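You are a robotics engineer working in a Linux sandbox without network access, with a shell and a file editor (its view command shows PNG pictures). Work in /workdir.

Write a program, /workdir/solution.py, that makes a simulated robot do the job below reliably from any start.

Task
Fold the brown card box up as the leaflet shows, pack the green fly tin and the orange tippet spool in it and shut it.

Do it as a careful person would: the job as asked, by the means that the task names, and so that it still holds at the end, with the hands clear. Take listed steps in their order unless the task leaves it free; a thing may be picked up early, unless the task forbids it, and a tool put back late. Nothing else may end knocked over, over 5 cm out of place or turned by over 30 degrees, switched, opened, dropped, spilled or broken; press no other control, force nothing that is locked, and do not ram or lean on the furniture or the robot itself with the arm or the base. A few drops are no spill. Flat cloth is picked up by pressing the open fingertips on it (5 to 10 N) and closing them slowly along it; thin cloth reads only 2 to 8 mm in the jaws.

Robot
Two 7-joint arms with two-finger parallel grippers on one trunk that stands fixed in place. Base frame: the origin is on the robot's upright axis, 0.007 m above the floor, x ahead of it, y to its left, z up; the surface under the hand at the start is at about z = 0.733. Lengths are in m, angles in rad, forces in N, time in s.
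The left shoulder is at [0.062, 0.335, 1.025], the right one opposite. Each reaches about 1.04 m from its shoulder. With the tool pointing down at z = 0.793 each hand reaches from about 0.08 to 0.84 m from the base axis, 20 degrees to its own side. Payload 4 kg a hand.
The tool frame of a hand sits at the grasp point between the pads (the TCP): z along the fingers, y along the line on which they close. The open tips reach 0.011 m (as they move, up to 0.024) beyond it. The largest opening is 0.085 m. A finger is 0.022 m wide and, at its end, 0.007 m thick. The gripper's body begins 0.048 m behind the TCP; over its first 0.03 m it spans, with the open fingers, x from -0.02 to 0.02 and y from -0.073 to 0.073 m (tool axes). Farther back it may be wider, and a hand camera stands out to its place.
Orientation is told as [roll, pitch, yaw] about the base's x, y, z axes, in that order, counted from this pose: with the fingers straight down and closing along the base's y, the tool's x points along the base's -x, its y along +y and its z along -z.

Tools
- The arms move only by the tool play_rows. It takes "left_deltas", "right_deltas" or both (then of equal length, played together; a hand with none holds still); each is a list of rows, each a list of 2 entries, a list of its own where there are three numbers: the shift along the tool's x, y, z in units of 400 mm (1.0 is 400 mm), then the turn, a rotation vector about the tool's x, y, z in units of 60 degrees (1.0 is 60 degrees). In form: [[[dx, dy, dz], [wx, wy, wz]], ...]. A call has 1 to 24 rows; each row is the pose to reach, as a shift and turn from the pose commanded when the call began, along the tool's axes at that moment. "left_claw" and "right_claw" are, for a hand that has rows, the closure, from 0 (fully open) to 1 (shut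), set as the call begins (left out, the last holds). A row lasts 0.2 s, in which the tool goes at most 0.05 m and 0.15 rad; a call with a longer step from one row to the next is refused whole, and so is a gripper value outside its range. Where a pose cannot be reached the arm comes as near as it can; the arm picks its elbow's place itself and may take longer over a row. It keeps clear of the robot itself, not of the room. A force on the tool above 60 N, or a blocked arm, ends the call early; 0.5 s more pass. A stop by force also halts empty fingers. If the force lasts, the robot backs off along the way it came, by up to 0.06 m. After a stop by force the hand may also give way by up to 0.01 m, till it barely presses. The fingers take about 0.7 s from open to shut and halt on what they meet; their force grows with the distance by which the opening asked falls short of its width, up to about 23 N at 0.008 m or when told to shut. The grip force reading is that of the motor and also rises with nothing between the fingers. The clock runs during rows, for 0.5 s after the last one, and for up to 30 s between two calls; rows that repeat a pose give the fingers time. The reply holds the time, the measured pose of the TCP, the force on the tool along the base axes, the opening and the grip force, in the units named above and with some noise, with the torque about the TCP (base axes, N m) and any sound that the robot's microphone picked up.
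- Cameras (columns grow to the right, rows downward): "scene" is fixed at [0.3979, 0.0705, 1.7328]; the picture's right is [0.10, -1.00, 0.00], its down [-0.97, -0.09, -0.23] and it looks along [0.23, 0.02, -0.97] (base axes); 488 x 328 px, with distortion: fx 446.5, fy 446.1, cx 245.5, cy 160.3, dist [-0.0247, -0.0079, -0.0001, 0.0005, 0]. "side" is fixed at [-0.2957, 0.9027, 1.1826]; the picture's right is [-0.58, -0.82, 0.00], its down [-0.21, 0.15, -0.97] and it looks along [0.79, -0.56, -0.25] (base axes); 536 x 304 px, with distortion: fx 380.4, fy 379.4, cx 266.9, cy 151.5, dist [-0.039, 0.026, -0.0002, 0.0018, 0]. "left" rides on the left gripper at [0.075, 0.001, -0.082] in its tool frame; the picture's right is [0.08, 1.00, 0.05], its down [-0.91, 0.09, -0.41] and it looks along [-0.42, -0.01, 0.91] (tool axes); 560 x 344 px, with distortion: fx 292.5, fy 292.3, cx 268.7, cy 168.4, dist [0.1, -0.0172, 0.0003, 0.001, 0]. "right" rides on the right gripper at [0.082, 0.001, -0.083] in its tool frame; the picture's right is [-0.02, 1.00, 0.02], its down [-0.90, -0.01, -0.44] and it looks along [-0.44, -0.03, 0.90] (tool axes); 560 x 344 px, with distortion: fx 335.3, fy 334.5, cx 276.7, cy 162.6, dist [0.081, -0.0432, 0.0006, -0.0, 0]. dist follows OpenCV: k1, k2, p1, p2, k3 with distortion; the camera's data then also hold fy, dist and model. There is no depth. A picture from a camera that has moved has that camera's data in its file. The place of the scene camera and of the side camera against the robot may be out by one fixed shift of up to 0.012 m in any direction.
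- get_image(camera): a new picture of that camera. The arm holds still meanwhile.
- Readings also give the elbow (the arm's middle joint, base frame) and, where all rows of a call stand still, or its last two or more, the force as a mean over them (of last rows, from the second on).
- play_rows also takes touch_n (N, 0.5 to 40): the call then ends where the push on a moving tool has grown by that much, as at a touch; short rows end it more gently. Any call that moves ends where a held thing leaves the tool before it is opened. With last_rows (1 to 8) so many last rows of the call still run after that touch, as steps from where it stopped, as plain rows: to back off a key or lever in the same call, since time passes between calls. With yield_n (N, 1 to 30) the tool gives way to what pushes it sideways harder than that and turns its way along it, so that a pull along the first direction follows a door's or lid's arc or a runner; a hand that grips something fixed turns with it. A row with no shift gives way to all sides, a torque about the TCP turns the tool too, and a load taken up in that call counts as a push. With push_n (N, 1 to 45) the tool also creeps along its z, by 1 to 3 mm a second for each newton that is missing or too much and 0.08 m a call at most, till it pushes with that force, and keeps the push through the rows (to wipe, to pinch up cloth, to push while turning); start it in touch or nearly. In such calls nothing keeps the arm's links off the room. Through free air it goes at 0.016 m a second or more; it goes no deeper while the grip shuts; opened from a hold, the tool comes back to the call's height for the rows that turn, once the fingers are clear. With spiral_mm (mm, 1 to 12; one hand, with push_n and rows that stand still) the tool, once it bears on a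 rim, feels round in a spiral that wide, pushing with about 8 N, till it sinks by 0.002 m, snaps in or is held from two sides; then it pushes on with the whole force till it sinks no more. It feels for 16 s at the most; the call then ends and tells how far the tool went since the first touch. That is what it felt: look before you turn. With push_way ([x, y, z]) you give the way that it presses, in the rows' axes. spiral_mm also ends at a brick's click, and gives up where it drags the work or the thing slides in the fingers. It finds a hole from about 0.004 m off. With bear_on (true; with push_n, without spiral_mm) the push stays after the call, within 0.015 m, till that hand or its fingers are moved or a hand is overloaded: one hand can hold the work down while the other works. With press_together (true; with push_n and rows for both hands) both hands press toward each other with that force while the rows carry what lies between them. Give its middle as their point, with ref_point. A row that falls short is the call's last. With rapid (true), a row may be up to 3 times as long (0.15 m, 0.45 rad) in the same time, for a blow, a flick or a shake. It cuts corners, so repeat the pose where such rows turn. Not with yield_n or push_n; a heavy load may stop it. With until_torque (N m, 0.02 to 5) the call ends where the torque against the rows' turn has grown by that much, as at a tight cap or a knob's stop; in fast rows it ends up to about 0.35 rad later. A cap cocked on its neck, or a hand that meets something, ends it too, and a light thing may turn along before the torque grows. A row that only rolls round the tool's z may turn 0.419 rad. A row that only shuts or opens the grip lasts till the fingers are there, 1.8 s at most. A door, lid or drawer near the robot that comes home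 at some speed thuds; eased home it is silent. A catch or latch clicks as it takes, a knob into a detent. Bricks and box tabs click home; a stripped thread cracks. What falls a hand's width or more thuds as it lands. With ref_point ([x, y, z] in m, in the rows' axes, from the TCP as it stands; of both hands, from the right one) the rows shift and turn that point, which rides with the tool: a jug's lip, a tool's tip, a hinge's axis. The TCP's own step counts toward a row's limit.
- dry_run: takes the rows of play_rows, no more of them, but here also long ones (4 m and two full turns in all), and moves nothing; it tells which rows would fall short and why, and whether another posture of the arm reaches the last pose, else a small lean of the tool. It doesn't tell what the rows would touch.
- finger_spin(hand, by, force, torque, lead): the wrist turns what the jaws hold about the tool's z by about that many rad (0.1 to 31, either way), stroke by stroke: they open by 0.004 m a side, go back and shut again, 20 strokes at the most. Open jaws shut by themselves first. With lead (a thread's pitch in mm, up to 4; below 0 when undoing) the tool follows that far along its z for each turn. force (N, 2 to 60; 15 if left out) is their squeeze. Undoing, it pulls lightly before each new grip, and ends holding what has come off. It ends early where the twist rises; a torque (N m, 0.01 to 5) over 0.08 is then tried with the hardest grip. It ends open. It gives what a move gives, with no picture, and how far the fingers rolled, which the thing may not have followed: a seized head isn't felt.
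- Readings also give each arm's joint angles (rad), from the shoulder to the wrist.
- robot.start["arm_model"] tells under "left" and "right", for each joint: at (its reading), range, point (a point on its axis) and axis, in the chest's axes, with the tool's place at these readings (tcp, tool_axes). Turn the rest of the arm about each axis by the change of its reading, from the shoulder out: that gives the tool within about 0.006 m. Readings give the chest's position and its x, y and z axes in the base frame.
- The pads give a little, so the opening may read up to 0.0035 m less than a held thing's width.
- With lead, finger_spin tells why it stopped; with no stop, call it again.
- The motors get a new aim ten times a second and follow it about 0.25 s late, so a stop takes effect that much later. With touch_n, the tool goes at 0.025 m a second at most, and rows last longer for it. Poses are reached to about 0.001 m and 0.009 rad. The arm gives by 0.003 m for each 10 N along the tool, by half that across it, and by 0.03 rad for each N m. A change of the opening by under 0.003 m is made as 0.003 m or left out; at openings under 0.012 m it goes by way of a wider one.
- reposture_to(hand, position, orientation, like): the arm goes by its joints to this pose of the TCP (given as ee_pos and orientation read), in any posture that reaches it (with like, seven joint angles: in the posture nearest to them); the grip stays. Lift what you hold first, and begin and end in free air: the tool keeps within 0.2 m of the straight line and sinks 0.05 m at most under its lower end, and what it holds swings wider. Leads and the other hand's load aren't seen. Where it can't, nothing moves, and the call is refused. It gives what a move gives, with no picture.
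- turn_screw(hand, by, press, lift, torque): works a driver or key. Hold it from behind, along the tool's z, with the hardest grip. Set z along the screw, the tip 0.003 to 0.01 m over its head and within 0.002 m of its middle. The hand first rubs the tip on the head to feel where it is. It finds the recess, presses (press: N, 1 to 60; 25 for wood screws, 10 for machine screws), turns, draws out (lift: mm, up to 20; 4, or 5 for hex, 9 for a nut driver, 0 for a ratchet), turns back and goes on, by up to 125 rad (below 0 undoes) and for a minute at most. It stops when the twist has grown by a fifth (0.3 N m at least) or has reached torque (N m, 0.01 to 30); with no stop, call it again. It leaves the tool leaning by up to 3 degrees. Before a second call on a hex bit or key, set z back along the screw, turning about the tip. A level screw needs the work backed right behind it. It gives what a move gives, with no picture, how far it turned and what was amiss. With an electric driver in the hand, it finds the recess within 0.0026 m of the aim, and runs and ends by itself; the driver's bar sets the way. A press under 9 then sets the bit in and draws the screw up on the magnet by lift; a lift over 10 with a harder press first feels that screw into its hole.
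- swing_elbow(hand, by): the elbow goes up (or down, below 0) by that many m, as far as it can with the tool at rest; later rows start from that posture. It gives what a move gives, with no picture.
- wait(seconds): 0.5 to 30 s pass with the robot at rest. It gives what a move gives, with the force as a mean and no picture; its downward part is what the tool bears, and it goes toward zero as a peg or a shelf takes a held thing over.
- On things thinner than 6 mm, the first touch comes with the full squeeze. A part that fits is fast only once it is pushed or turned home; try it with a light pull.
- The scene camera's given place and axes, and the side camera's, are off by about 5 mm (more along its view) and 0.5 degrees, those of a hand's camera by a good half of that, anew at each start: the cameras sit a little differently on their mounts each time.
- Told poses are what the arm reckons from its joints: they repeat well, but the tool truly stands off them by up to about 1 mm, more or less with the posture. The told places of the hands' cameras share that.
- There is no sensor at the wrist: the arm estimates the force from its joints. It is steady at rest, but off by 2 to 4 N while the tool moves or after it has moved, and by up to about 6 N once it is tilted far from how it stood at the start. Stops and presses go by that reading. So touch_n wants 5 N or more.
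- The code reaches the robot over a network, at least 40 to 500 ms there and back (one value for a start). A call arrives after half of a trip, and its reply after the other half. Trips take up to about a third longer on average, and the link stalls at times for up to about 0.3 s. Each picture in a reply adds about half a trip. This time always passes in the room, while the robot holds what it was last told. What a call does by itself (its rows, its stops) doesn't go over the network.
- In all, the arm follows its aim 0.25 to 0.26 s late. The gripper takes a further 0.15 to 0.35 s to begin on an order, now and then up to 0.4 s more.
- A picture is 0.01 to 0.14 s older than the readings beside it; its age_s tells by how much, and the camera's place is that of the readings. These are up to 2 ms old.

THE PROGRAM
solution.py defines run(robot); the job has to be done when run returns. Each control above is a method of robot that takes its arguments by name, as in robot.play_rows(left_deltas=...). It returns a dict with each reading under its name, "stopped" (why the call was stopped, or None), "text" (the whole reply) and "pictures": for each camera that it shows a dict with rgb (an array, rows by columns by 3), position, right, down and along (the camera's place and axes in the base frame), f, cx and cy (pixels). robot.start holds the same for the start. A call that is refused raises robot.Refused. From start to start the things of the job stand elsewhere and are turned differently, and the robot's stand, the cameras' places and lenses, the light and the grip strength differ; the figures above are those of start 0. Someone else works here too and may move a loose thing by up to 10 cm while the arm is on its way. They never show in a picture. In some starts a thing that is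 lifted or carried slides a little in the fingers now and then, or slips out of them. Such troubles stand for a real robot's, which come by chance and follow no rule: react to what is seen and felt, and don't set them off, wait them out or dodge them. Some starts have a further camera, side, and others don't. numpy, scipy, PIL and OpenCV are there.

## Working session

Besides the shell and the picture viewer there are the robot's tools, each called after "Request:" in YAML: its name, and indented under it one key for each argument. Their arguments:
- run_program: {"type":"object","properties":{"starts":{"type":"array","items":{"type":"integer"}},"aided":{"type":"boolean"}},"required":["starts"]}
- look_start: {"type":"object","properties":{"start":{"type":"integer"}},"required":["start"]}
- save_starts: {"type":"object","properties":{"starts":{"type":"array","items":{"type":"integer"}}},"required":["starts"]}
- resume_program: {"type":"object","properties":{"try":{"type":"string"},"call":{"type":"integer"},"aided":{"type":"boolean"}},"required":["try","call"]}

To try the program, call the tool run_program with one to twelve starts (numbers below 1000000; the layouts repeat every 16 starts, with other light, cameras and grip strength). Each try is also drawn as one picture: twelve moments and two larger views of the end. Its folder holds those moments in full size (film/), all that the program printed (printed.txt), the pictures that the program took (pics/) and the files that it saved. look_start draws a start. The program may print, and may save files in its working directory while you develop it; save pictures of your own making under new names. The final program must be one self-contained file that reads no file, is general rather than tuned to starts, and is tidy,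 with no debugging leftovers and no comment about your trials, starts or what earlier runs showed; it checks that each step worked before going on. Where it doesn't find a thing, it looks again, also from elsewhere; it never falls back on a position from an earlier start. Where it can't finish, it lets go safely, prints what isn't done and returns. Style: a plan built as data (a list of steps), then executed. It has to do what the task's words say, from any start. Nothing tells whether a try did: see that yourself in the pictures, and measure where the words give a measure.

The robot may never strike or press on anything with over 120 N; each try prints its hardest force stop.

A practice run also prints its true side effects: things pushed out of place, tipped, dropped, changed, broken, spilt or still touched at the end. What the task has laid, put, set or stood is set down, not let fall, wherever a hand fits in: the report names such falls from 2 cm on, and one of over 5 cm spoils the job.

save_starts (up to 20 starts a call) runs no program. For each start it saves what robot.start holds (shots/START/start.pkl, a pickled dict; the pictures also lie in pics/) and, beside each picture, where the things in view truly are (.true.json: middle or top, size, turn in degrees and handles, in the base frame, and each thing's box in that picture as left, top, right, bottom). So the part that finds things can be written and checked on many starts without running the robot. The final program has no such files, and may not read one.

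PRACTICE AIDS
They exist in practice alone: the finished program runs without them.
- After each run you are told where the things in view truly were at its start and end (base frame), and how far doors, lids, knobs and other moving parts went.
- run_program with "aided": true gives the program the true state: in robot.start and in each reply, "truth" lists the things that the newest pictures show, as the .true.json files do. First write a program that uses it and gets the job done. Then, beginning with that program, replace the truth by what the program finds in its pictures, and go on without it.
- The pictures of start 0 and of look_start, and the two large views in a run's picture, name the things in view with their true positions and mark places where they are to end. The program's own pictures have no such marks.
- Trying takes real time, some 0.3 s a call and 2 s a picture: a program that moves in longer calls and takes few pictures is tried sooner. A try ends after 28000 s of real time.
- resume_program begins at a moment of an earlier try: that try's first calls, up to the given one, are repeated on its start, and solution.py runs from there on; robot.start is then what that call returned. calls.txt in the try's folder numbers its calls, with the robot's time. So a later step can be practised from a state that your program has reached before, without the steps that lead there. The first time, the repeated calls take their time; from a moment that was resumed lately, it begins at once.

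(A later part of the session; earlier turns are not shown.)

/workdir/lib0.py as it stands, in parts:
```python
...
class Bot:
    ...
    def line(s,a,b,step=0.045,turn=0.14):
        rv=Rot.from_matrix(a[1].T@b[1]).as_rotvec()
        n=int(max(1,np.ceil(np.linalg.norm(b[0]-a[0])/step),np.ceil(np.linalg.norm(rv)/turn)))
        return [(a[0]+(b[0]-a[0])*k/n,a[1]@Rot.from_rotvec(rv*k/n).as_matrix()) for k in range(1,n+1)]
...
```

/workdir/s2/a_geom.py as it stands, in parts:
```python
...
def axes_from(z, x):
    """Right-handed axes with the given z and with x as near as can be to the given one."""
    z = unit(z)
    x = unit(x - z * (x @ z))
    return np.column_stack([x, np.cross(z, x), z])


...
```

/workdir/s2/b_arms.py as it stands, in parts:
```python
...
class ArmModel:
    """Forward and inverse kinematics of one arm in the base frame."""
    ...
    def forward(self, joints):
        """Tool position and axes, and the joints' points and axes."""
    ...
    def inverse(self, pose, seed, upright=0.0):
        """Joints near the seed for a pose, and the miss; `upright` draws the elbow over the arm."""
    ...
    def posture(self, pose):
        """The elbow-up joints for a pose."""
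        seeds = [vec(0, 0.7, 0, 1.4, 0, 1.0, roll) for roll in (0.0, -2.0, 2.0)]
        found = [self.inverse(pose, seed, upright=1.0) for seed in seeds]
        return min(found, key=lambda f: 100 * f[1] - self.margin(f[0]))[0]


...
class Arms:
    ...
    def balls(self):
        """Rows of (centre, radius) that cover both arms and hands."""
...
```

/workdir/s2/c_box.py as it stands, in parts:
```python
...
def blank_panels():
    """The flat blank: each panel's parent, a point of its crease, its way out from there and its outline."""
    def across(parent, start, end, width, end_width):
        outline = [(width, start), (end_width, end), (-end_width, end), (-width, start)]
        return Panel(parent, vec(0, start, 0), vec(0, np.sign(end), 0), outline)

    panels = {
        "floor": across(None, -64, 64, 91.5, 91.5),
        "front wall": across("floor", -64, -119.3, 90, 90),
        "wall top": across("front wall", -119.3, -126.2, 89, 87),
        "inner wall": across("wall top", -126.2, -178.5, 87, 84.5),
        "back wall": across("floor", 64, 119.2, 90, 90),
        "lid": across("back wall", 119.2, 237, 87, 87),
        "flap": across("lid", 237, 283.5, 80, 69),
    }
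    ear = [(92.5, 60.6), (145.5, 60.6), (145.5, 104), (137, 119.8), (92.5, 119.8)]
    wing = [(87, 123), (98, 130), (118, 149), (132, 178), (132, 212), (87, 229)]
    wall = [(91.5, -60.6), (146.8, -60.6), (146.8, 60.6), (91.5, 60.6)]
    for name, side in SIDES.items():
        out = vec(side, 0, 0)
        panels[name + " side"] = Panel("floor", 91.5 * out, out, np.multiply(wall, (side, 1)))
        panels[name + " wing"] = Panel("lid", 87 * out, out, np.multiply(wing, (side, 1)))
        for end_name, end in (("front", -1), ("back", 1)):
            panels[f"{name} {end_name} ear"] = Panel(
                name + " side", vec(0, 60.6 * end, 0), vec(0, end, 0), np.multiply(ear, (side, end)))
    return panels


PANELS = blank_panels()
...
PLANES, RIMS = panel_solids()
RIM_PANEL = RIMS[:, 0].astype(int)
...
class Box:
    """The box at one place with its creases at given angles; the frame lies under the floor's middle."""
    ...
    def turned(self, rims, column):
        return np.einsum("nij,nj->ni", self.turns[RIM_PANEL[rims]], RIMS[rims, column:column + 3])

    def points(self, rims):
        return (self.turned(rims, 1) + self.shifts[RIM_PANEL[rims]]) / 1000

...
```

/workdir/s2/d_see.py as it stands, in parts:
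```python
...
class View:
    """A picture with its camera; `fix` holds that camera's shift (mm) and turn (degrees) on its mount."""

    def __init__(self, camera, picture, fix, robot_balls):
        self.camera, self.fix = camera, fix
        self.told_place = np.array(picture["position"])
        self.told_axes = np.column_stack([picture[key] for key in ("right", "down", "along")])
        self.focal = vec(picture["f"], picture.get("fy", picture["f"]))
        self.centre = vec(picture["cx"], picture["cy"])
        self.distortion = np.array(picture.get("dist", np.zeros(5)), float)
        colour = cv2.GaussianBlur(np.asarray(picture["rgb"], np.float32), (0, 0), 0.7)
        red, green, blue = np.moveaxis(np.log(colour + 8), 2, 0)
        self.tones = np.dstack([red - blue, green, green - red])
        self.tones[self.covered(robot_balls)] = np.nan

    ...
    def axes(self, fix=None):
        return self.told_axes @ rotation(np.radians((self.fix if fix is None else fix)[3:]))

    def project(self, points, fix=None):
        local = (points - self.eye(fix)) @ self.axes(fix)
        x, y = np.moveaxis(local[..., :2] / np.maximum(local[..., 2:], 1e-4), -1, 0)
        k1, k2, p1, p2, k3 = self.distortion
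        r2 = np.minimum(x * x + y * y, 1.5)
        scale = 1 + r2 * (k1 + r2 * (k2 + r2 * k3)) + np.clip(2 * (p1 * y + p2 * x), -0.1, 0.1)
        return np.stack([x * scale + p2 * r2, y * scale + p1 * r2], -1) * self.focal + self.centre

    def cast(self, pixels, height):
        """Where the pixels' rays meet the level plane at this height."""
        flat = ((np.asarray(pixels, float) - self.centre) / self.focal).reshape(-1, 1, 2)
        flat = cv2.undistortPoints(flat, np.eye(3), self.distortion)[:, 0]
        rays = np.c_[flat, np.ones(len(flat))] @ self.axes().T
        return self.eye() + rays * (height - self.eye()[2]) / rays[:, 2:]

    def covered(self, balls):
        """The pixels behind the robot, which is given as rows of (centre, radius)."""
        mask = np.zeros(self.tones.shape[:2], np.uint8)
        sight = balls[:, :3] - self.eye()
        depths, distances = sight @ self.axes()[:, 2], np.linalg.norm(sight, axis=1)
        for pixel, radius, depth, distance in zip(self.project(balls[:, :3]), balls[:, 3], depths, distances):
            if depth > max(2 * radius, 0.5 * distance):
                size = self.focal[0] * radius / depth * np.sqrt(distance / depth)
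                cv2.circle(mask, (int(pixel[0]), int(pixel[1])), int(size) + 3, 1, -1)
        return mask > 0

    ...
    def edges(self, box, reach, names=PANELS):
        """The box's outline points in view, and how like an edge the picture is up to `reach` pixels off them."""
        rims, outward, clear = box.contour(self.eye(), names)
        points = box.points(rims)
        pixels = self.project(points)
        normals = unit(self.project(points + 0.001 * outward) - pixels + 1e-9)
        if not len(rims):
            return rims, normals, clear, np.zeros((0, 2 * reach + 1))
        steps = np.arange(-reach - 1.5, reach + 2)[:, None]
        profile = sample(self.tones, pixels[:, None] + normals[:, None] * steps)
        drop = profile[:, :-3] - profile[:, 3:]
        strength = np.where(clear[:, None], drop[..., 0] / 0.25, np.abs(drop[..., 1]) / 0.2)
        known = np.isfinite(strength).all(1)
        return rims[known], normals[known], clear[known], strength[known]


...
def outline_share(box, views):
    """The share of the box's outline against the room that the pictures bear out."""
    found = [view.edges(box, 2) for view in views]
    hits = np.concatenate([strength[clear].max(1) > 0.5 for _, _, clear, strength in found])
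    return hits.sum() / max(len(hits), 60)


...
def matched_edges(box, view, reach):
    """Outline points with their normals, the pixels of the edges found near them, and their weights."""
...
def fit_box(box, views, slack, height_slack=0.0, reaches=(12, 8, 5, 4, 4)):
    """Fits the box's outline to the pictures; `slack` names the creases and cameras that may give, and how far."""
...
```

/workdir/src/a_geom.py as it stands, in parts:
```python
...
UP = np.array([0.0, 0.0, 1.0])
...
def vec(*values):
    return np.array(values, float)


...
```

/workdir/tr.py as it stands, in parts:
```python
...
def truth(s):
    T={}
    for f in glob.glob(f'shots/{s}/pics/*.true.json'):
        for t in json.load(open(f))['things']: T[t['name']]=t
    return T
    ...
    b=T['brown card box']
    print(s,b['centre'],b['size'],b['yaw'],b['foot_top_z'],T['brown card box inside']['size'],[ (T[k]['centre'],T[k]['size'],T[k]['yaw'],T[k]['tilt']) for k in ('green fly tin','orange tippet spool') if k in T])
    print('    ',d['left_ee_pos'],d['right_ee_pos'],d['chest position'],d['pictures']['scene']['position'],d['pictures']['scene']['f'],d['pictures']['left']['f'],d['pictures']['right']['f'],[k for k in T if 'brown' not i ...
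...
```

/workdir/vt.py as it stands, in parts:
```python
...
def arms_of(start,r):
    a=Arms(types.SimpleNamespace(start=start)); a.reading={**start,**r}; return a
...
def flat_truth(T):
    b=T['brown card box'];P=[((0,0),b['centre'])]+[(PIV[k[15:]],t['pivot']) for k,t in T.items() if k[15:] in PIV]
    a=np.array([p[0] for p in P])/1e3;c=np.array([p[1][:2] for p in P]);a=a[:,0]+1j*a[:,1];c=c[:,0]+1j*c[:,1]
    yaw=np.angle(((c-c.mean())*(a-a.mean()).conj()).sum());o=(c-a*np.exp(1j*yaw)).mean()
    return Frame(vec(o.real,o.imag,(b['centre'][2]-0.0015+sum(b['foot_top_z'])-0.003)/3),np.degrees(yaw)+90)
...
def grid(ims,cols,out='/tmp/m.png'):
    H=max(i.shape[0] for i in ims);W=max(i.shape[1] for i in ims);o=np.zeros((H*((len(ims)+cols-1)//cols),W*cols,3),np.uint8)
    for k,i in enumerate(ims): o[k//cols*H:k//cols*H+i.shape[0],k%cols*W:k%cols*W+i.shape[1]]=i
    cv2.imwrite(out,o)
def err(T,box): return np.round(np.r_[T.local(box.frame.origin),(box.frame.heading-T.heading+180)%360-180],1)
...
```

View /tmp/m.png

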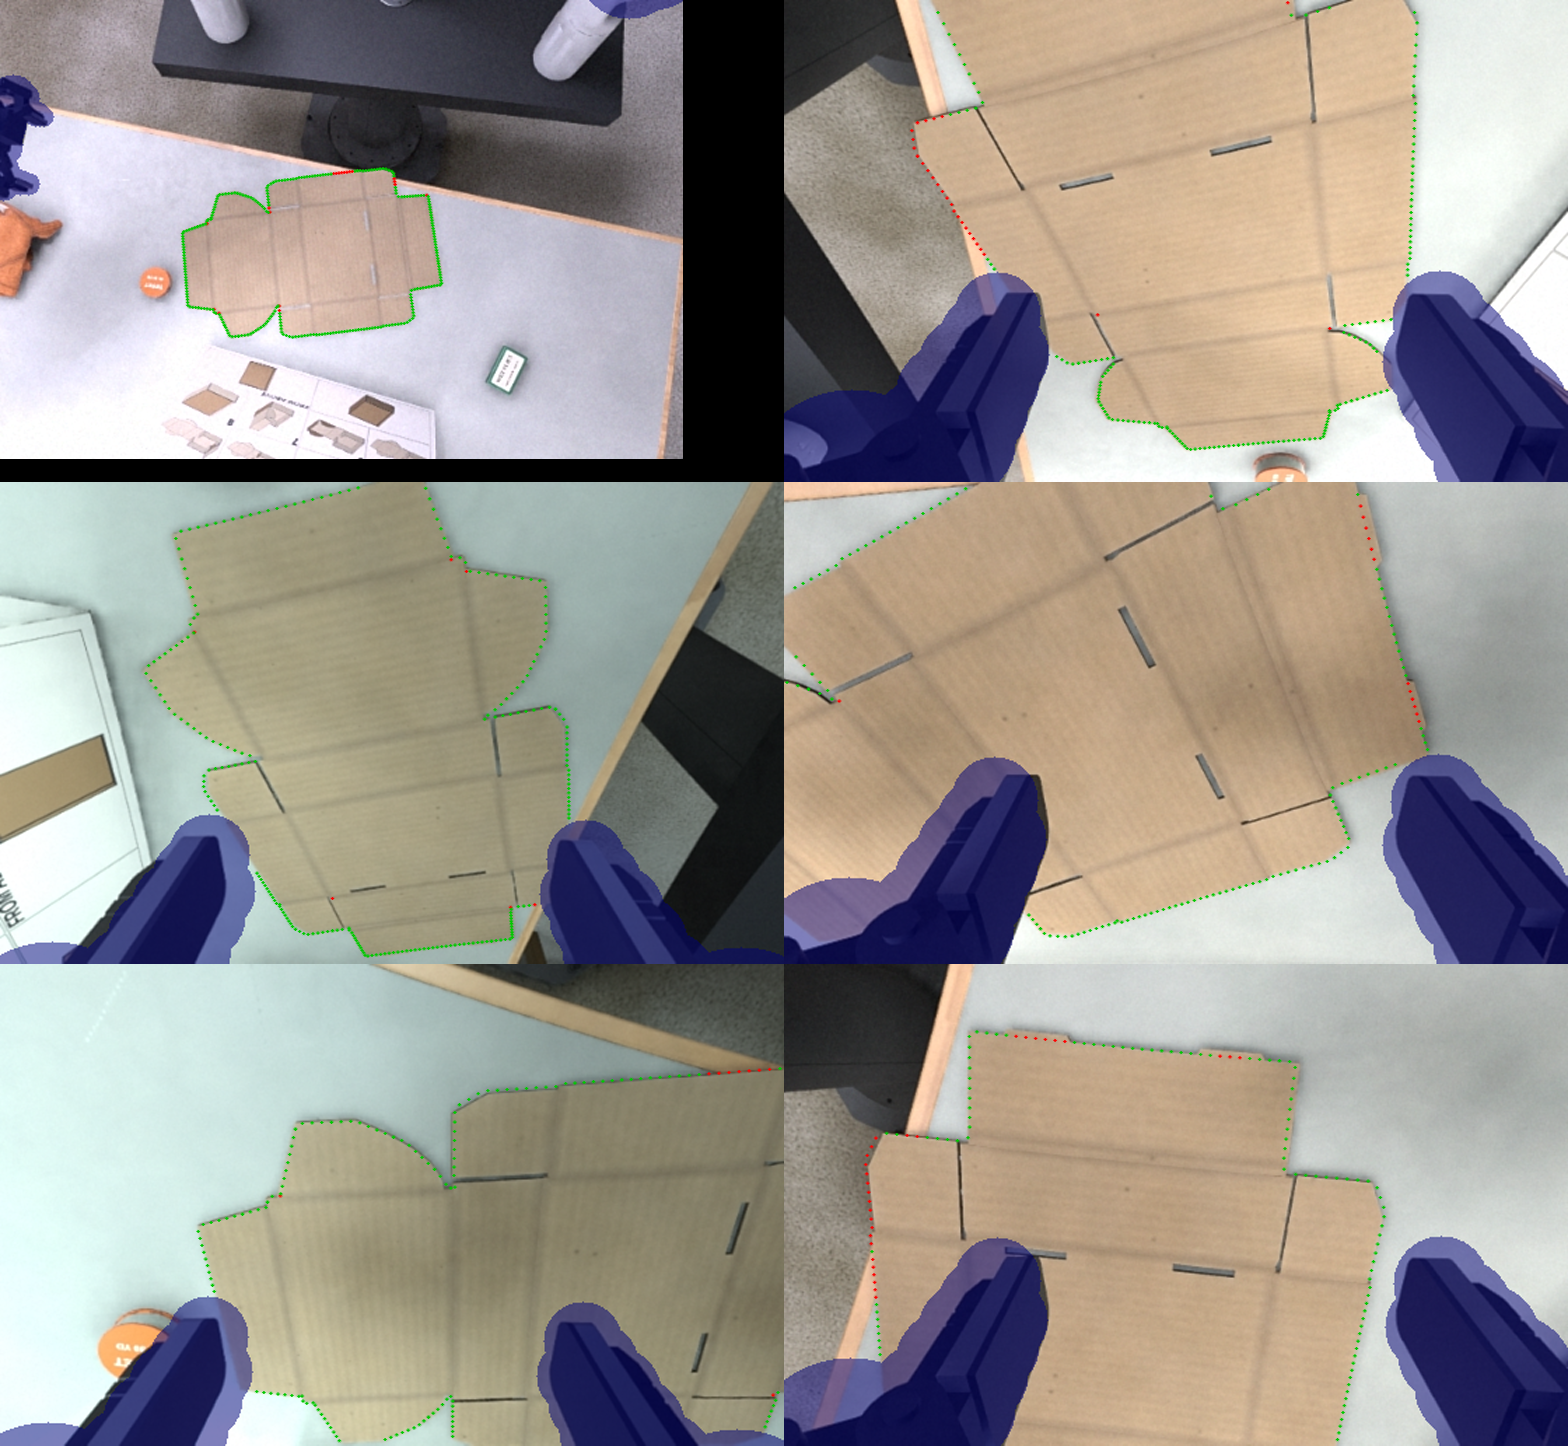

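```bash
cd /workdir && python3 - <<'E'
s=open('s2/d_see.py').read()
s=s.replace('`fix` holds that camera\'s shift (mm) and turn (degrees) on its mount.','`fix` corrects that camera\'s place (mm), turn (degrees) and zoom (%).')
s=s.replace("(self.fix if fix is None else fix)[3:]))","(self.fix if fix is None else fix)[3:6]))")
s=s.replace('''    def project(self, points, fix=None):''','''    def focal(self, fix=None):
        return self.told_focal * (1 + (self.fix if fix is None else fix)[6] / 100)

    def project(self, points, fix=None):''')
s=s.replace("self.focal = vec","self.told_focal = vec").replace("* self.focal + self.centre","* self.focal(fix) + self.centre").replace("/ self.focal)","/ self.focal())").replace("self.focal[0]","self.told_focal[0]")
open('s2/d_see.py','w').write(s)
E
cat > /tmp/t1.py <<'E'
from vt import *
RES={}
for zs,fs in ((10,1.0),(0,0),(0,1.0)):
  print(zs,fs)
  for d in sorted(glob.glob('runs/039*')):
    P=pickle.load(open(d+'/P.pkl','rb'));T=flat_truth(P['T'])
    fix={c:np.zeros(7) for c in ('left','right','scene')}
    V=[View(s['cam'],s['pic'],fix[s['cam']],arms_of(P['start'],s['r']).balls()) for s in P['S']]
    b=Box(T,{})
    H=vec(2,2,2,.25,.25,.25,fs)
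    b=fit_box(b,V[2:],{'left':H,'right':H,'scene':3*H},zs,(10,8,6,5,4,4,4));e3=err(T,b)
    R=[]
    for v in V[3:]:
        rims,n,px,w=matched_edges(b,v,4);m=((px-v.project(b.points(rims)))*n).sum(1)[w>0];R.append(m)
    print(d[-7:],e3,'%.2f'%outline_share(b,V[2:]),'med %.2f mad %.2f'%(np.median(np.concatenate(R)),np.median(np.abs(np.concatenate(R)))),fix['left'],fix['right'])
E
python3 - < /tmp/t1.py
```

```text
10 1.0
_start0 [ 1.  -0.1 -0.2 -0.1] 0.95 med 0.08 mad 0.75 [ 1.04 -0.03 -2.7   0.06  0.11 -0.16 -1.27] [ 0.92 -0.89 -1.42 -0.04  0.11 -0.25 -1.32]
_start1 [-0.  -1.3  1.2  0.1] 0.85 med 0.09 mad 0.72 [ 3.09 -0.81 -0.05 -0.04  0.29 -0.22  0.04] [ 0.78  0.43  2.29 -0.15  0.14 -0.33  1.21]
start12 [-1.1  0.   0.3 -0.1] 0.89 med 0.10 mad 0.41 [-1.5   0.16  2.02 -0.19  0.04  0.29  1.02] [-1.16  0.87  2.48 -0.48  0.06 -0.1   0.23]
start15 [-0.4 -0.7  1.7  0. ] 0.87 med 0.13 mad 0.73 [ 3.39 -0.56 -1.06  0.02  0.41 -0.05  0.27] [ 2.14  1.87  2.45 -0.4  -0.21  0.25  0.04]
_start5 [-0.2 -0.   2.3 -0.3] 0.97 med 0.13 mad 0.76 [-0.13  1.18 -0.14  0.01  0.12  0.13  0.37] [ 0.22  0.33  3.9  -0.47 -0.16  0.01  1.34]
_start9 [ 1.2 -1.   1.4  0.2] 0.92 med 0.07 mad 0.74 [-1.63  0.07 -2.58 -0.11 -0.27 -0.09 -0.1 ] [ 1.45  1.39  4.34 -0.38  0.09 -0.1   1.77]
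0 0
_start0 [ 0.9 -0.   0.  -0.1] 0.95 med 0.01 mad 0.77 [ 0.77 -0.46 -6.41 -0.08  0.16 -0.15  0.  ] [ 1.05 -1.52 -5.43 -0.2   0.08 -0.23  0.  ]
_start1 [-0.  -1.3  0.   0.2] 0.84 med 0.12 mad 0.73 [ 2.97 -0.98  0.93  0.02  0.31 -0.26  0.  ] [ 1.02  1.13  5.89  0.09  0.15 -0.35  0.  ]
start12 [-1.1 -0.1  0.  -0.1] 0.89 med 0.13 mad 0.43 [-1.4   0.61  4.95 -0.04  0.03  0.31  0.  ] [-0.97  1.24  3.26 -0.41  0.04 -0.11  0.  ]
start15 [-0.4 -0.6  0.   0. ] 0.87 med 0.14 mad 0.74 [ 3.54 -0.61  0.85  0.15  0.38 -0.05  0.  ] [ 2.2   1.45  3.94 -0.35 -0.23  0.28  0.  ]
_start5 [ 0.1 -0.1  0.  -0.3] 0.96 med 0.14 mad 0.77 [-0.05  0.86  2.4   0.18  0.13  0.12  0.  ] [ 0.52  1.05  9.26 -0.16 -0.19  0.07  0.  ]
_start9 [ 1.3 -0.9  0.   0.2] 0.92 med 0.11 mad 0.71 [-1.66 -0.   -1.57 -0.05 -0.27 -0.09  0.  ] [ 2.01  2.33  9.56 -0.04 -0.   -0.09  0.  ]
0 1.0
_start0 [ 1.  -0.1  0.  -0.1] 0.95 med 0.09 mad 0.75 [ 1.05  0.02 -2.77  0.06  0.11 -0.16 -1.32] [ 0.94 -0.82 -1.5  -0.04  0.11 -0.26 -1.34]
_start1 [-0.  -1.3  0.   0.2] 0.85 med 0.09 mad 0.72 [ 2.93 -1.11  0.39 -0.01  0.31 -0.27  0.2 ] [ 1.07  0.41  2.4  -0.08  0.12 -0.35  1.37]
start12 [-1.1  0.   0.  -0.1] 0.89 med 0.10 mad 0.41 [-1.51  0.1   2.13 -0.18  0.04  0.28  1.05] [-1.11  0.89  2.46 -0.47  0.06 -0.1   0.3 ]
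start15 [-0.5 -0.6  0.  -0. ] 0.87 med 0.12 mad 0.74 [ 3.5  -0.85 -0.5   0.09  0.38 -0.05  0.53] [ 2.19  1.32  3.19 -0.37 -0.23  0.29  0.25]
_start5 [-0.  -0.2  0.  -0.3] 0.96 med 0.09 mad 0.75 [-0.07  0.51  0.63  0.09  0.13  0.12  0.66] [ 0.46 -0.02  5.06 -0.4  -0.17  0.04  1.65]
_start9 [ 1.2 -1.   0.   0.2] 0.92 med 0.08 mad 0.71 [-1.65 -0.15 -1.98 -0.07 -0.26 -0.09  0.13] [ 1.78  1.03  4.81 -0.34  0.04 -0.08  1.98]
```

```bash
cd /workdir && cat > /tmp/t2.py <<'E'
from vt import *
from collections import defaultdict
E=defaultdict(list);ims=[]
for d in sorted(glob.glob('runs/039*')):
    P=pickle.load(open(d+'/P.pkl','rb'));T=flat_truth(P['T'])
    fix={c:np.zeros(7) for c in ('left','right','scene')}
    V=[View(s['cam'],s['pic'],fix[s['cam']],arms_of(P['start'],s['r']).balls()) for s in P['S']]
    H=vec(2,2,2,.25,.25,.25,1)
    b=fit_box(Box(T,{}),V[2:],{'left':H,'right':H,'scene':3*H},0,(10,8,6,5,4,4,4))
    for k,v in enumerate(V[3:]):
        rims,n,px,w=matched_edges(b,v,4);p=v.project(b.points(rims));m=((px-p)*n).sum(1)
        sc=((v.project(b.points(rims)+b.turned(rims,4)/1e3)-p)*n).sum(1)
        for r,mm,ww,s in zip(rims,m,w,sc):
            if ww>0 and s>.6: E[(list(PANELS)[RIM_PANEL[r]].replace('near ','').replace('far ',''),round(abs(RIMS[r,4]),2),round(RIMS[r,5],2),RIMS[r,9])].append(mm/s)
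        if k==1:
            print(d,np.histogram(m[w>0],np.arange(-2.5,2.6,.5))[0], v.edges(b,4)[3].mean(0))
            im=P['S'][3+k]['pic']['rgb'][...,::-1].copy()
            for q,nn,mm,ww in zip(p,n,m,w):
                if ww: cv2.line(im,tuple(q.astype(int)),tuple((q+nn*mm*10).astype(int)),(0,0,255),1)
            ims.append(im)
for k in sorted(E): print(k[0],*map(float,k[1:]),len(E[k]),'%.2f'%np.median(E[k]))
grid(ims,3)
E
python3 - < /tmp/t2.py
```

```text
runs/039_start0 [ 8  7 29 12 51 43 27 41 15  2] [0.11 0.24 0.44 0.65 0.77 0.72 0.51 0.26 0.08]
runs/039_start1 [ 4  4 11 15 30 53 23  9 10  0] [0.1  0.19 0.32 0.46 0.54 0.51 0.36 0.2  0.11]
runs/039_start12 [15  1 10 13 56 58 25 10  1  2] [ 0.14  0.27  0.44  0.63  0.7   0.6   0.36  0.12 -0.01]
runs/039_start15 [ 1 12 10 29 55 30 23 10 12  3] [0.15 0.26 0.43 0.59 0.66 0.56 0.38 0.2  0.09]
runs/039_start5 [ 6  2 30 19 38 43 21 27  9  4] [0.16 0.29 0.47 0.63 0.71 0.64 0.47 0.27 0.12]
runs/039_start9 [11 18  8 16 63 25 33 33  9  3] [0.13 0.26 0.43 0.61 0.68 0.6  0.41 0.21 0.05]
back ear 0.0 1.0 -1.0 220 0.41
back ear 0.0 1.0 1.0 55 1.02
back ear 0.88 0.47 -1.0 38 -2.25
back ear 0.88 0.47 1.0 58 -1.87
back ear 1.0 0.0 -1.0 73 -1.19
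back ear 1.0 -0.0 1.0 197 -1.22
back wall 0.0 1.0 -1.0 3 1.85
back wall 0.0 1.0 1.0 1 1.01
flap 0.0 1.0 -1.0 114 -0.11
flap 0.0 1.0 1.0 235 -0.18
flap 0.97 0.23 -1.0 79 0.91
flap 0.97 0.23 1.0 190 1.22
front ear 0.0 -1.0 -1.0 151 0.04
front ear 0.0 -1.0 1.0 93 0.25
front ear 0.88 -0.47 -1.0 18 -1.81
front ear 0.88 -0.47 1.0 52 -1.80
front ear 1.0 -0.0 -1.0 63 -0.51
front ear 1.0 0.0 1.0 126 -0.78
front wall 0.0 -1.0 1.0 3 1.09
inner wall 0.0 -1.0 -1.0 150 0.08
inner wall 0.0 -1.0 1.0 229 0.14
inner wall 1.0 -0.05 -1.0 118 1.74
inner wall 1.0 -0.05 1.0 206 1.40
lid 0.0 1.0 -1.0 21 0.67
lid 0.0 1.0 1.0 11 0.31
lid 1.0 0.0 -1.0 28 0.42
lid 1.0 0.0 1.0 54 0.55
side 0.0 1.0 1.0 1 1.05
side 1.0 0.0 -1.0 229 -0.14
side 1.0 -0.0 1.0 471 -0.20
wall top 0.96 -0.28 -1.0 12 1.05
wall top 0.96 -0.28 1.0 23 0.65
wing 0.35 0.94 -1.0 160 0.62
wing 0.35 0.94 1.0 100 0.65
wing 0.54 -0.84 -1.0 18 -1.24
wing 0.54 -0.84 1.0 46 0.07
wing 0.69 -0.72 -1.0 78 0.91
wing 0.69 -0.72 1.0 143 1.31
wing 0.9 -0.43 -1.0 77 0.90
wing 0.9 -0.43 1.0 166 0.87
wing 1.0 0.0 -1.0 48 0.96
wing 1.0 -0.0 1.0 124 1.00
```

View /tmp/m.png

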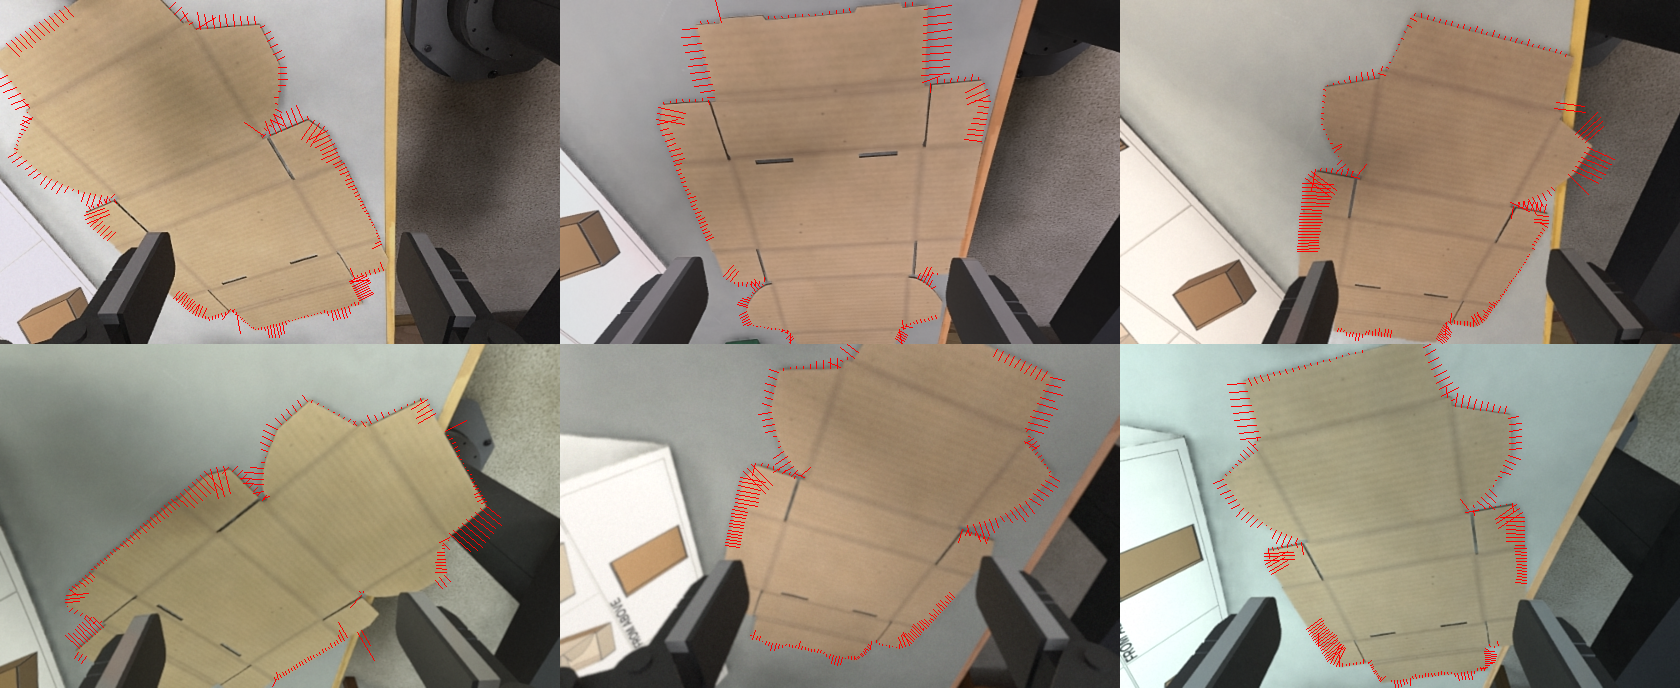

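```bash
cd /workdir && python3 - <<'E'
s=open('s2/c_box.py').read()
s=s.replace("-126.2, 89, 87)","-126.2, 89, 88.5)").replace("-178.5, 87, 84.5)","-178.5, 88.5, 86)").replace("283.5, 80, 69)","283.5, 81, 70)")
s=s.replace("[(92.5, 60.6), (145.5, 60.6), (145.5, 104), (137, 119.8), (92.5, 119.8)]","[(92.5, 60.6), (144.6, 60.6), (144.6, 104), (134, 120), (92.5, 120)]")
s=s.replace("[(87, 123), (98, 130), (118, 149), (132, 178), (132, 212), (87, 229)]","[(87, 123), (98, 129), (119, 148), (133, 178), (133, 212), (87, 230)]")
open('s2/c_box.py','w').write(s)
s=open('s2/d_see.py').read()
s=s.replace("drop[..., 0] / 0.25","drop[..., 0] / 0.16")
open('s2/d_see.py','w').write(s)
E
cat > /tmp/t2.py <<'E'
from vt import *
from collections import defaultdict
E=defaultdict(lambda:defaultdict(list));ims=[];D=sorted(glob.glob('runs/039*'))
for d in D:
    P=pickle.load(open(d+'/P.pkl','rb'));T=flat_truth(P['T'])
    fix={c:np.zeros(7) for c in ('left','right','scene')}
    V=[View(s['cam'],s['pic'],fix[s['cam']],arms_of(P['start'],s['r']).balls()) for s in P['S']]
    H=vec(2,2,2,.25,.25,.25,1)
    b=fit_box(Box(T,{}),V[2:],{'left':H,'right':H,'scene':3*H},0,(10,8,6,5,4,4,4))
    print(d[-7:],err(T,b),fix['left'],fix['right'])
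    for k,v in enumerate(V[3:]):
        rims,n,px,w=matched_edges(b,v,5);p=v.project(b.points(rims));m=((px-p)*n).sum(1)
        sc=((v.project(b.points(rims)+b.turned(rims,4)/1e3)-p)*n).sum(1)
        for r,mm,ww,s in zip(rims,m,w,sc):
            if ww>0 and s>.6: E[(list(PANELS)[RIM_PANEL[r]].replace('near ','').replace('far ',''),round(abs(RIMS[r,4]),2),round(RIMS[r,5],2))][d].append(mm/s)
for k in sorted(E):
    if min(len(E[k][d]) for d in D)>3: print('%-25s'%' '.join(map(str,k)),np.array([np.median(E[k][d]) for d in D]))
E
python3 - < /tmp/t2.py
```

```text
_start0 [ 0.6 -0.   0.   0. ] [ 0.75 -0.23 -2.63  0.02  0.17 -0.28 -1.26] [ 1.22  0.01 -2.46  0.05  0.02 -0.25 -1.29]
_start1 [ 0.1 -0.9  0.   0.1] [ 3.2  -0.71 -0.17  0.13  0.28 -0.21 -0.2 ] [ 1.17  0.14  3.34 -0.16  0.09 -0.31  1.23]
start12 [-0.7  0.1  0.  -0.2] [-0.77  0.1   2.65 -0.16 -0.06  0.34  0.85] [-1.44  0.59  3.22 -0.47  0.09  0.01  0.05]
start15 [-0.4 -0.3  0.   0. ] [ 3.45 -1.3   0.48  0.01  0.4  -0.03  0.35] [ 1.19  1.53  1.68 -0.28 -0.09  0.12  0.5 ]
_start5 [-0.   0.4  0.  -0.2] [-0.27  0.3   1.35  0.    0.19  0.11  0.59] [ 0.23  0.18  4.44 -0.29 -0.14 -0.04  1.43]
_start9 [ 0.9 -0.8  0.   0.2] [-2.67 -0.2  -1.93 -0.06 -0.11 -0.11  0.05] [ 2.59  1.15  5.08 -0.32 -0.12 -0.01  1.6 ]
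back ear 0.0 1.0          [0.34 0.28 0.36 0.25 0.35 0.11]
back ear 0.83 0.55        [-0.25 -0.9  -0.41 -0.25 -0.44 -0.93]
back ear 1.0 -0.0         [-0.18 -0.89 -0.2  -0.25 -0.15 -0.45]
flap 0.0 1.0              [-0.18  0.09  0.15  0.38 -0.12 -0.  ]
flap 0.97 0.23            [0.33 0.27 0.22 0.83 0.83 0.51]
front ear 0.0 -1.0        [-0.04  0.06  0.34  0.27  0.12  0.19]
front ear 0.83 -0.55      [-0.44 -0.35 -0.15 -0.27 -0.4  -0.06]
front ear 1.0 0.0         [-0.09 -0.37 -0.    0.24 -0.02  0.23]
inner wall 0.0 -1.0       [0.27 0.17 0.52 1.04 0.51 0.21]
inner wall 1.0 -0.05      [ 0.04  0.08 -0.08 -0.01 -0.05  0.06]
lid 0.0 1.0               [0.9  0.59 0.97 0.18 0.86 0.88]
lid 1.0 0.0               [0.7  1.05 0.91 0.73 1.41 0.75]
side 1.0 -0.0             [-0.2  -0.39 -0.32 -0.22 -0.31 -0.35]
wall top 1.0 -0.07        [-0.05 -0.01 -0.17 -0.14 -0.06  0.04]
wing 0.36 0.93            [ 0.19  0.11  0.56 -0.08  0.2   0.22]
wing 0.48 -0.88           [-0.79  0.01 -0.58 -0.26  0.09 -1.33]
wing 0.67 -0.74           [0.5  0.31 0.4  0.75 0.66 0.35]
wing 0.91 -0.42           [ 0.28  0.04 -0.09  0.52  0.16  0.08]
wing 1.0 -0.0             [0.45 0.06 1.83 0.28 0.58 0.35]
```

```bash
cd /workdir && cat > /tmp/t3.py <<'E'
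from vt import *
import tr
d=pickle.load(open('shots/10/start.pkl','rb'))
for h,s in HANDS.items():
    m=ArmModel(d,h);print(h,m.low,m.high)
    for x in (0.5,0.7,0.76,0.78,0.79,0.80,0.82):
        pose=(vec(x,s*.335,.765),axes_from(-UP,vec(0,s,0)));q=m.posture(pose);q,e=m.inverse(pose,q);print(x,q,'%.4f'%e,m.forward(q)[2][[1,3,5]].ravel())
for g in ((0,16),(1,17,33),(10,1002)):
    for s in g:
        T=tr.truth(s);print(s,[(T[k]['centre'],T[k]['yaw']) for k in ('brown card box','green fly tin','orange tippet spool')])
ims=[]
for d in sorted(glob.glob('runs/039*')):
    P=pickle.load(open(d+'/P.pkl','rb'))
    for s in P['S'][:3]:
        v=View(s['cam'],s['pic'],np.zeros(7),arms_of(P['start'],s['r']).balls())
        for k in ('green fly tin','orange tippet spool'):
            u=v.project(np.array(P['T'][k]['centre'])).astype(int)
            if 30<u[0]<v.tones.shape[1]-30 and 30<u[1]<v.tones.shape[0]-30:
                sl=np.s_[u[1]-30:u[1]+30,u[0]-30:u[0]+30]
                t=np.nan_to_num(v.tones[sl][...,2]);c=cv2.applyColorMap(np.clip(128+np.round(t/.15)*.15*160,0,255).astype(np.uint8),cv2.COLORMAP_JET)
                ims.append(cv2.resize(np.hstack([s['pic']['rgb'][sl][...,::-1],c]),None,fx=2,fy=2,interpolation=0));cv2.putText(ims[-1],'%.2f'%np.percentile(t,98 if k[0]=='g' else 2),(2,12),0,.4,(0,0,255))
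grid(ims,6)
E
python3 - < /tmp/t3.py
```

```text
left [-3.05 -2.2  -3.05  0.03 -3.05 -2.04 -3.05] [3.05 2.2  3.05 2.53 3.05 2.04 3.05]
0.5 [-0.02  0.71 -0.    1.88  0.    0.55 -1.56] 0.0000 [0.06 0.34 1.02 0.34 0.34 1.34 0.5  0.34 1.07]
0.7 [-0.01  1.06  0.    1.03 -0.    1.05 -1.56] 0.0000 [0.06 0.34 1.02 0.43 0.34 1.23 0.7  0.34 1.07]
0.76 [-0.01  1.24  0.    0.61 -0.    1.29 -1.56] 0.0000 [0.06 0.34 1.02 0.46 0.34 1.16 0.76 0.34 1.07]
0.78 [-0.01  1.34  0.    0.39 -0.    1.42 -1.56] 0.0000 [0.06 0.34 1.02 0.47 0.34 1.12 0.78 0.34 1.07]
0.79 [-0.01  1.42  0.    0.2  -0.    1.52 -1.56] 0.0000 [0.06 0.34 1.02 0.48 0.34 1.09 0.79 0.34 1.07]
0.8 [-0.01  1.54  0.14  0.03 -0.14  1.69 -1.57] 0.0681 [0.06 0.34 1.02 0.48 0.34 1.04 0.8  0.34 1.04]
0.82 [-0.07  1.6   0.57  0.03 -0.58  1.8  -1.69] 0.1780 [0.06 0.34 1.02 0.48 0.37 1.01 0.79 0.39 0.99]
right [-3.05 -2.2  -3.05  0.03 -3.05 -2.04 -3.05] [3.05 2.2  3.05 2.53 3.05 2.04 3.05]
0.5 [-0.02  0.71 -0.    1.88  0.    0.55 -1.56] 0.0000 [ 0.06 -0.34  1.02  0.34 -0.34  1.34  0.5  -0.34  1.07]
0.7 [-0.01  1.06  0.    1.03 -0.    1.05 -1.56] 0.0000 [ 0.06 -0.34  1.02  0.43 -0.34  1.23  0.7  -0.34  1.07]
0.76 [-0.01  1.24  0.    0.61 -0.    1.29 -1.56] 0.0000 [ 0.06 -0.34  1.02  0.46 -0.34  1.16  0.76 -0.34  1.07]
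0.78 [-0.01  1.34  0.    0.39 -0.    1.42 -1.56] 0.0000 [ 0.06 -0.34  1.02  0.47 -0.34  1.12  0.78 -0.34  1.07]
0.79 [-0.01  1.42  0.    0.19 -0.    1.53 -1.56] 0.0000 [ 0.06 -0.34  1.02  0.48 -0.34  1.09  0.79 -0.34  1.07]
0.8 [-0.01  1.54  0.14  0.03 -0.15  1.7  -1.57] 0.0708 [ 0.06 -0.34  1.02  0.48 -0.34  1.04  0.79 -0.34  1.03]
0.82 [-0.07  1.6   0.55  0.03 -0.57  1.81 -1.69] 0.1849 [ 0.06 -0.34  1.02  0.48 -0.37  1.01  0.79 -0.39  0.99]
0 [([0.609, 0.14, 0.734], -155.0), ([0.649, 0.463, 0.741], 33.0), ([0.712, -0.156, 0.741], -63.0)]
16 [([0.609, 0.14, 0.734], -155.0), ([0.649, 0.463, 0.741], 33.0), ([0.712, -0.156, 0.741], -63.0)]
1 [([0.538, 0.149, 0.746], 5.0), ([0.669, 0.453, 0.753], -81.0), ([0.671, -0.252, 0.752], -86.0)]
17 [([0.538, 0.149, 0.746], 5.0), ([0.669, 0.453, 0.753], -81.0), ([0.671, -0.252, 0.752], -86.0)]
33 [([0.538, 0.149, 0.746], 5.0), ([0.669, 0.453, 0.753], -81.0), ([0.671, -0.252, 0.752], -86.0)]
10 [([0.519, 0.074, 0.735], 176.0), ([0.593, 0.405, 0.741], -45.0), ([0.659, -0.314, 0.741], -74.0)]
1002 [([0.519, 0.074, 0.735], 176.0), ([0.593, 0.405, 0.741], -45.0), ([0.659, -0.314, 0.741], -74.0)]
```

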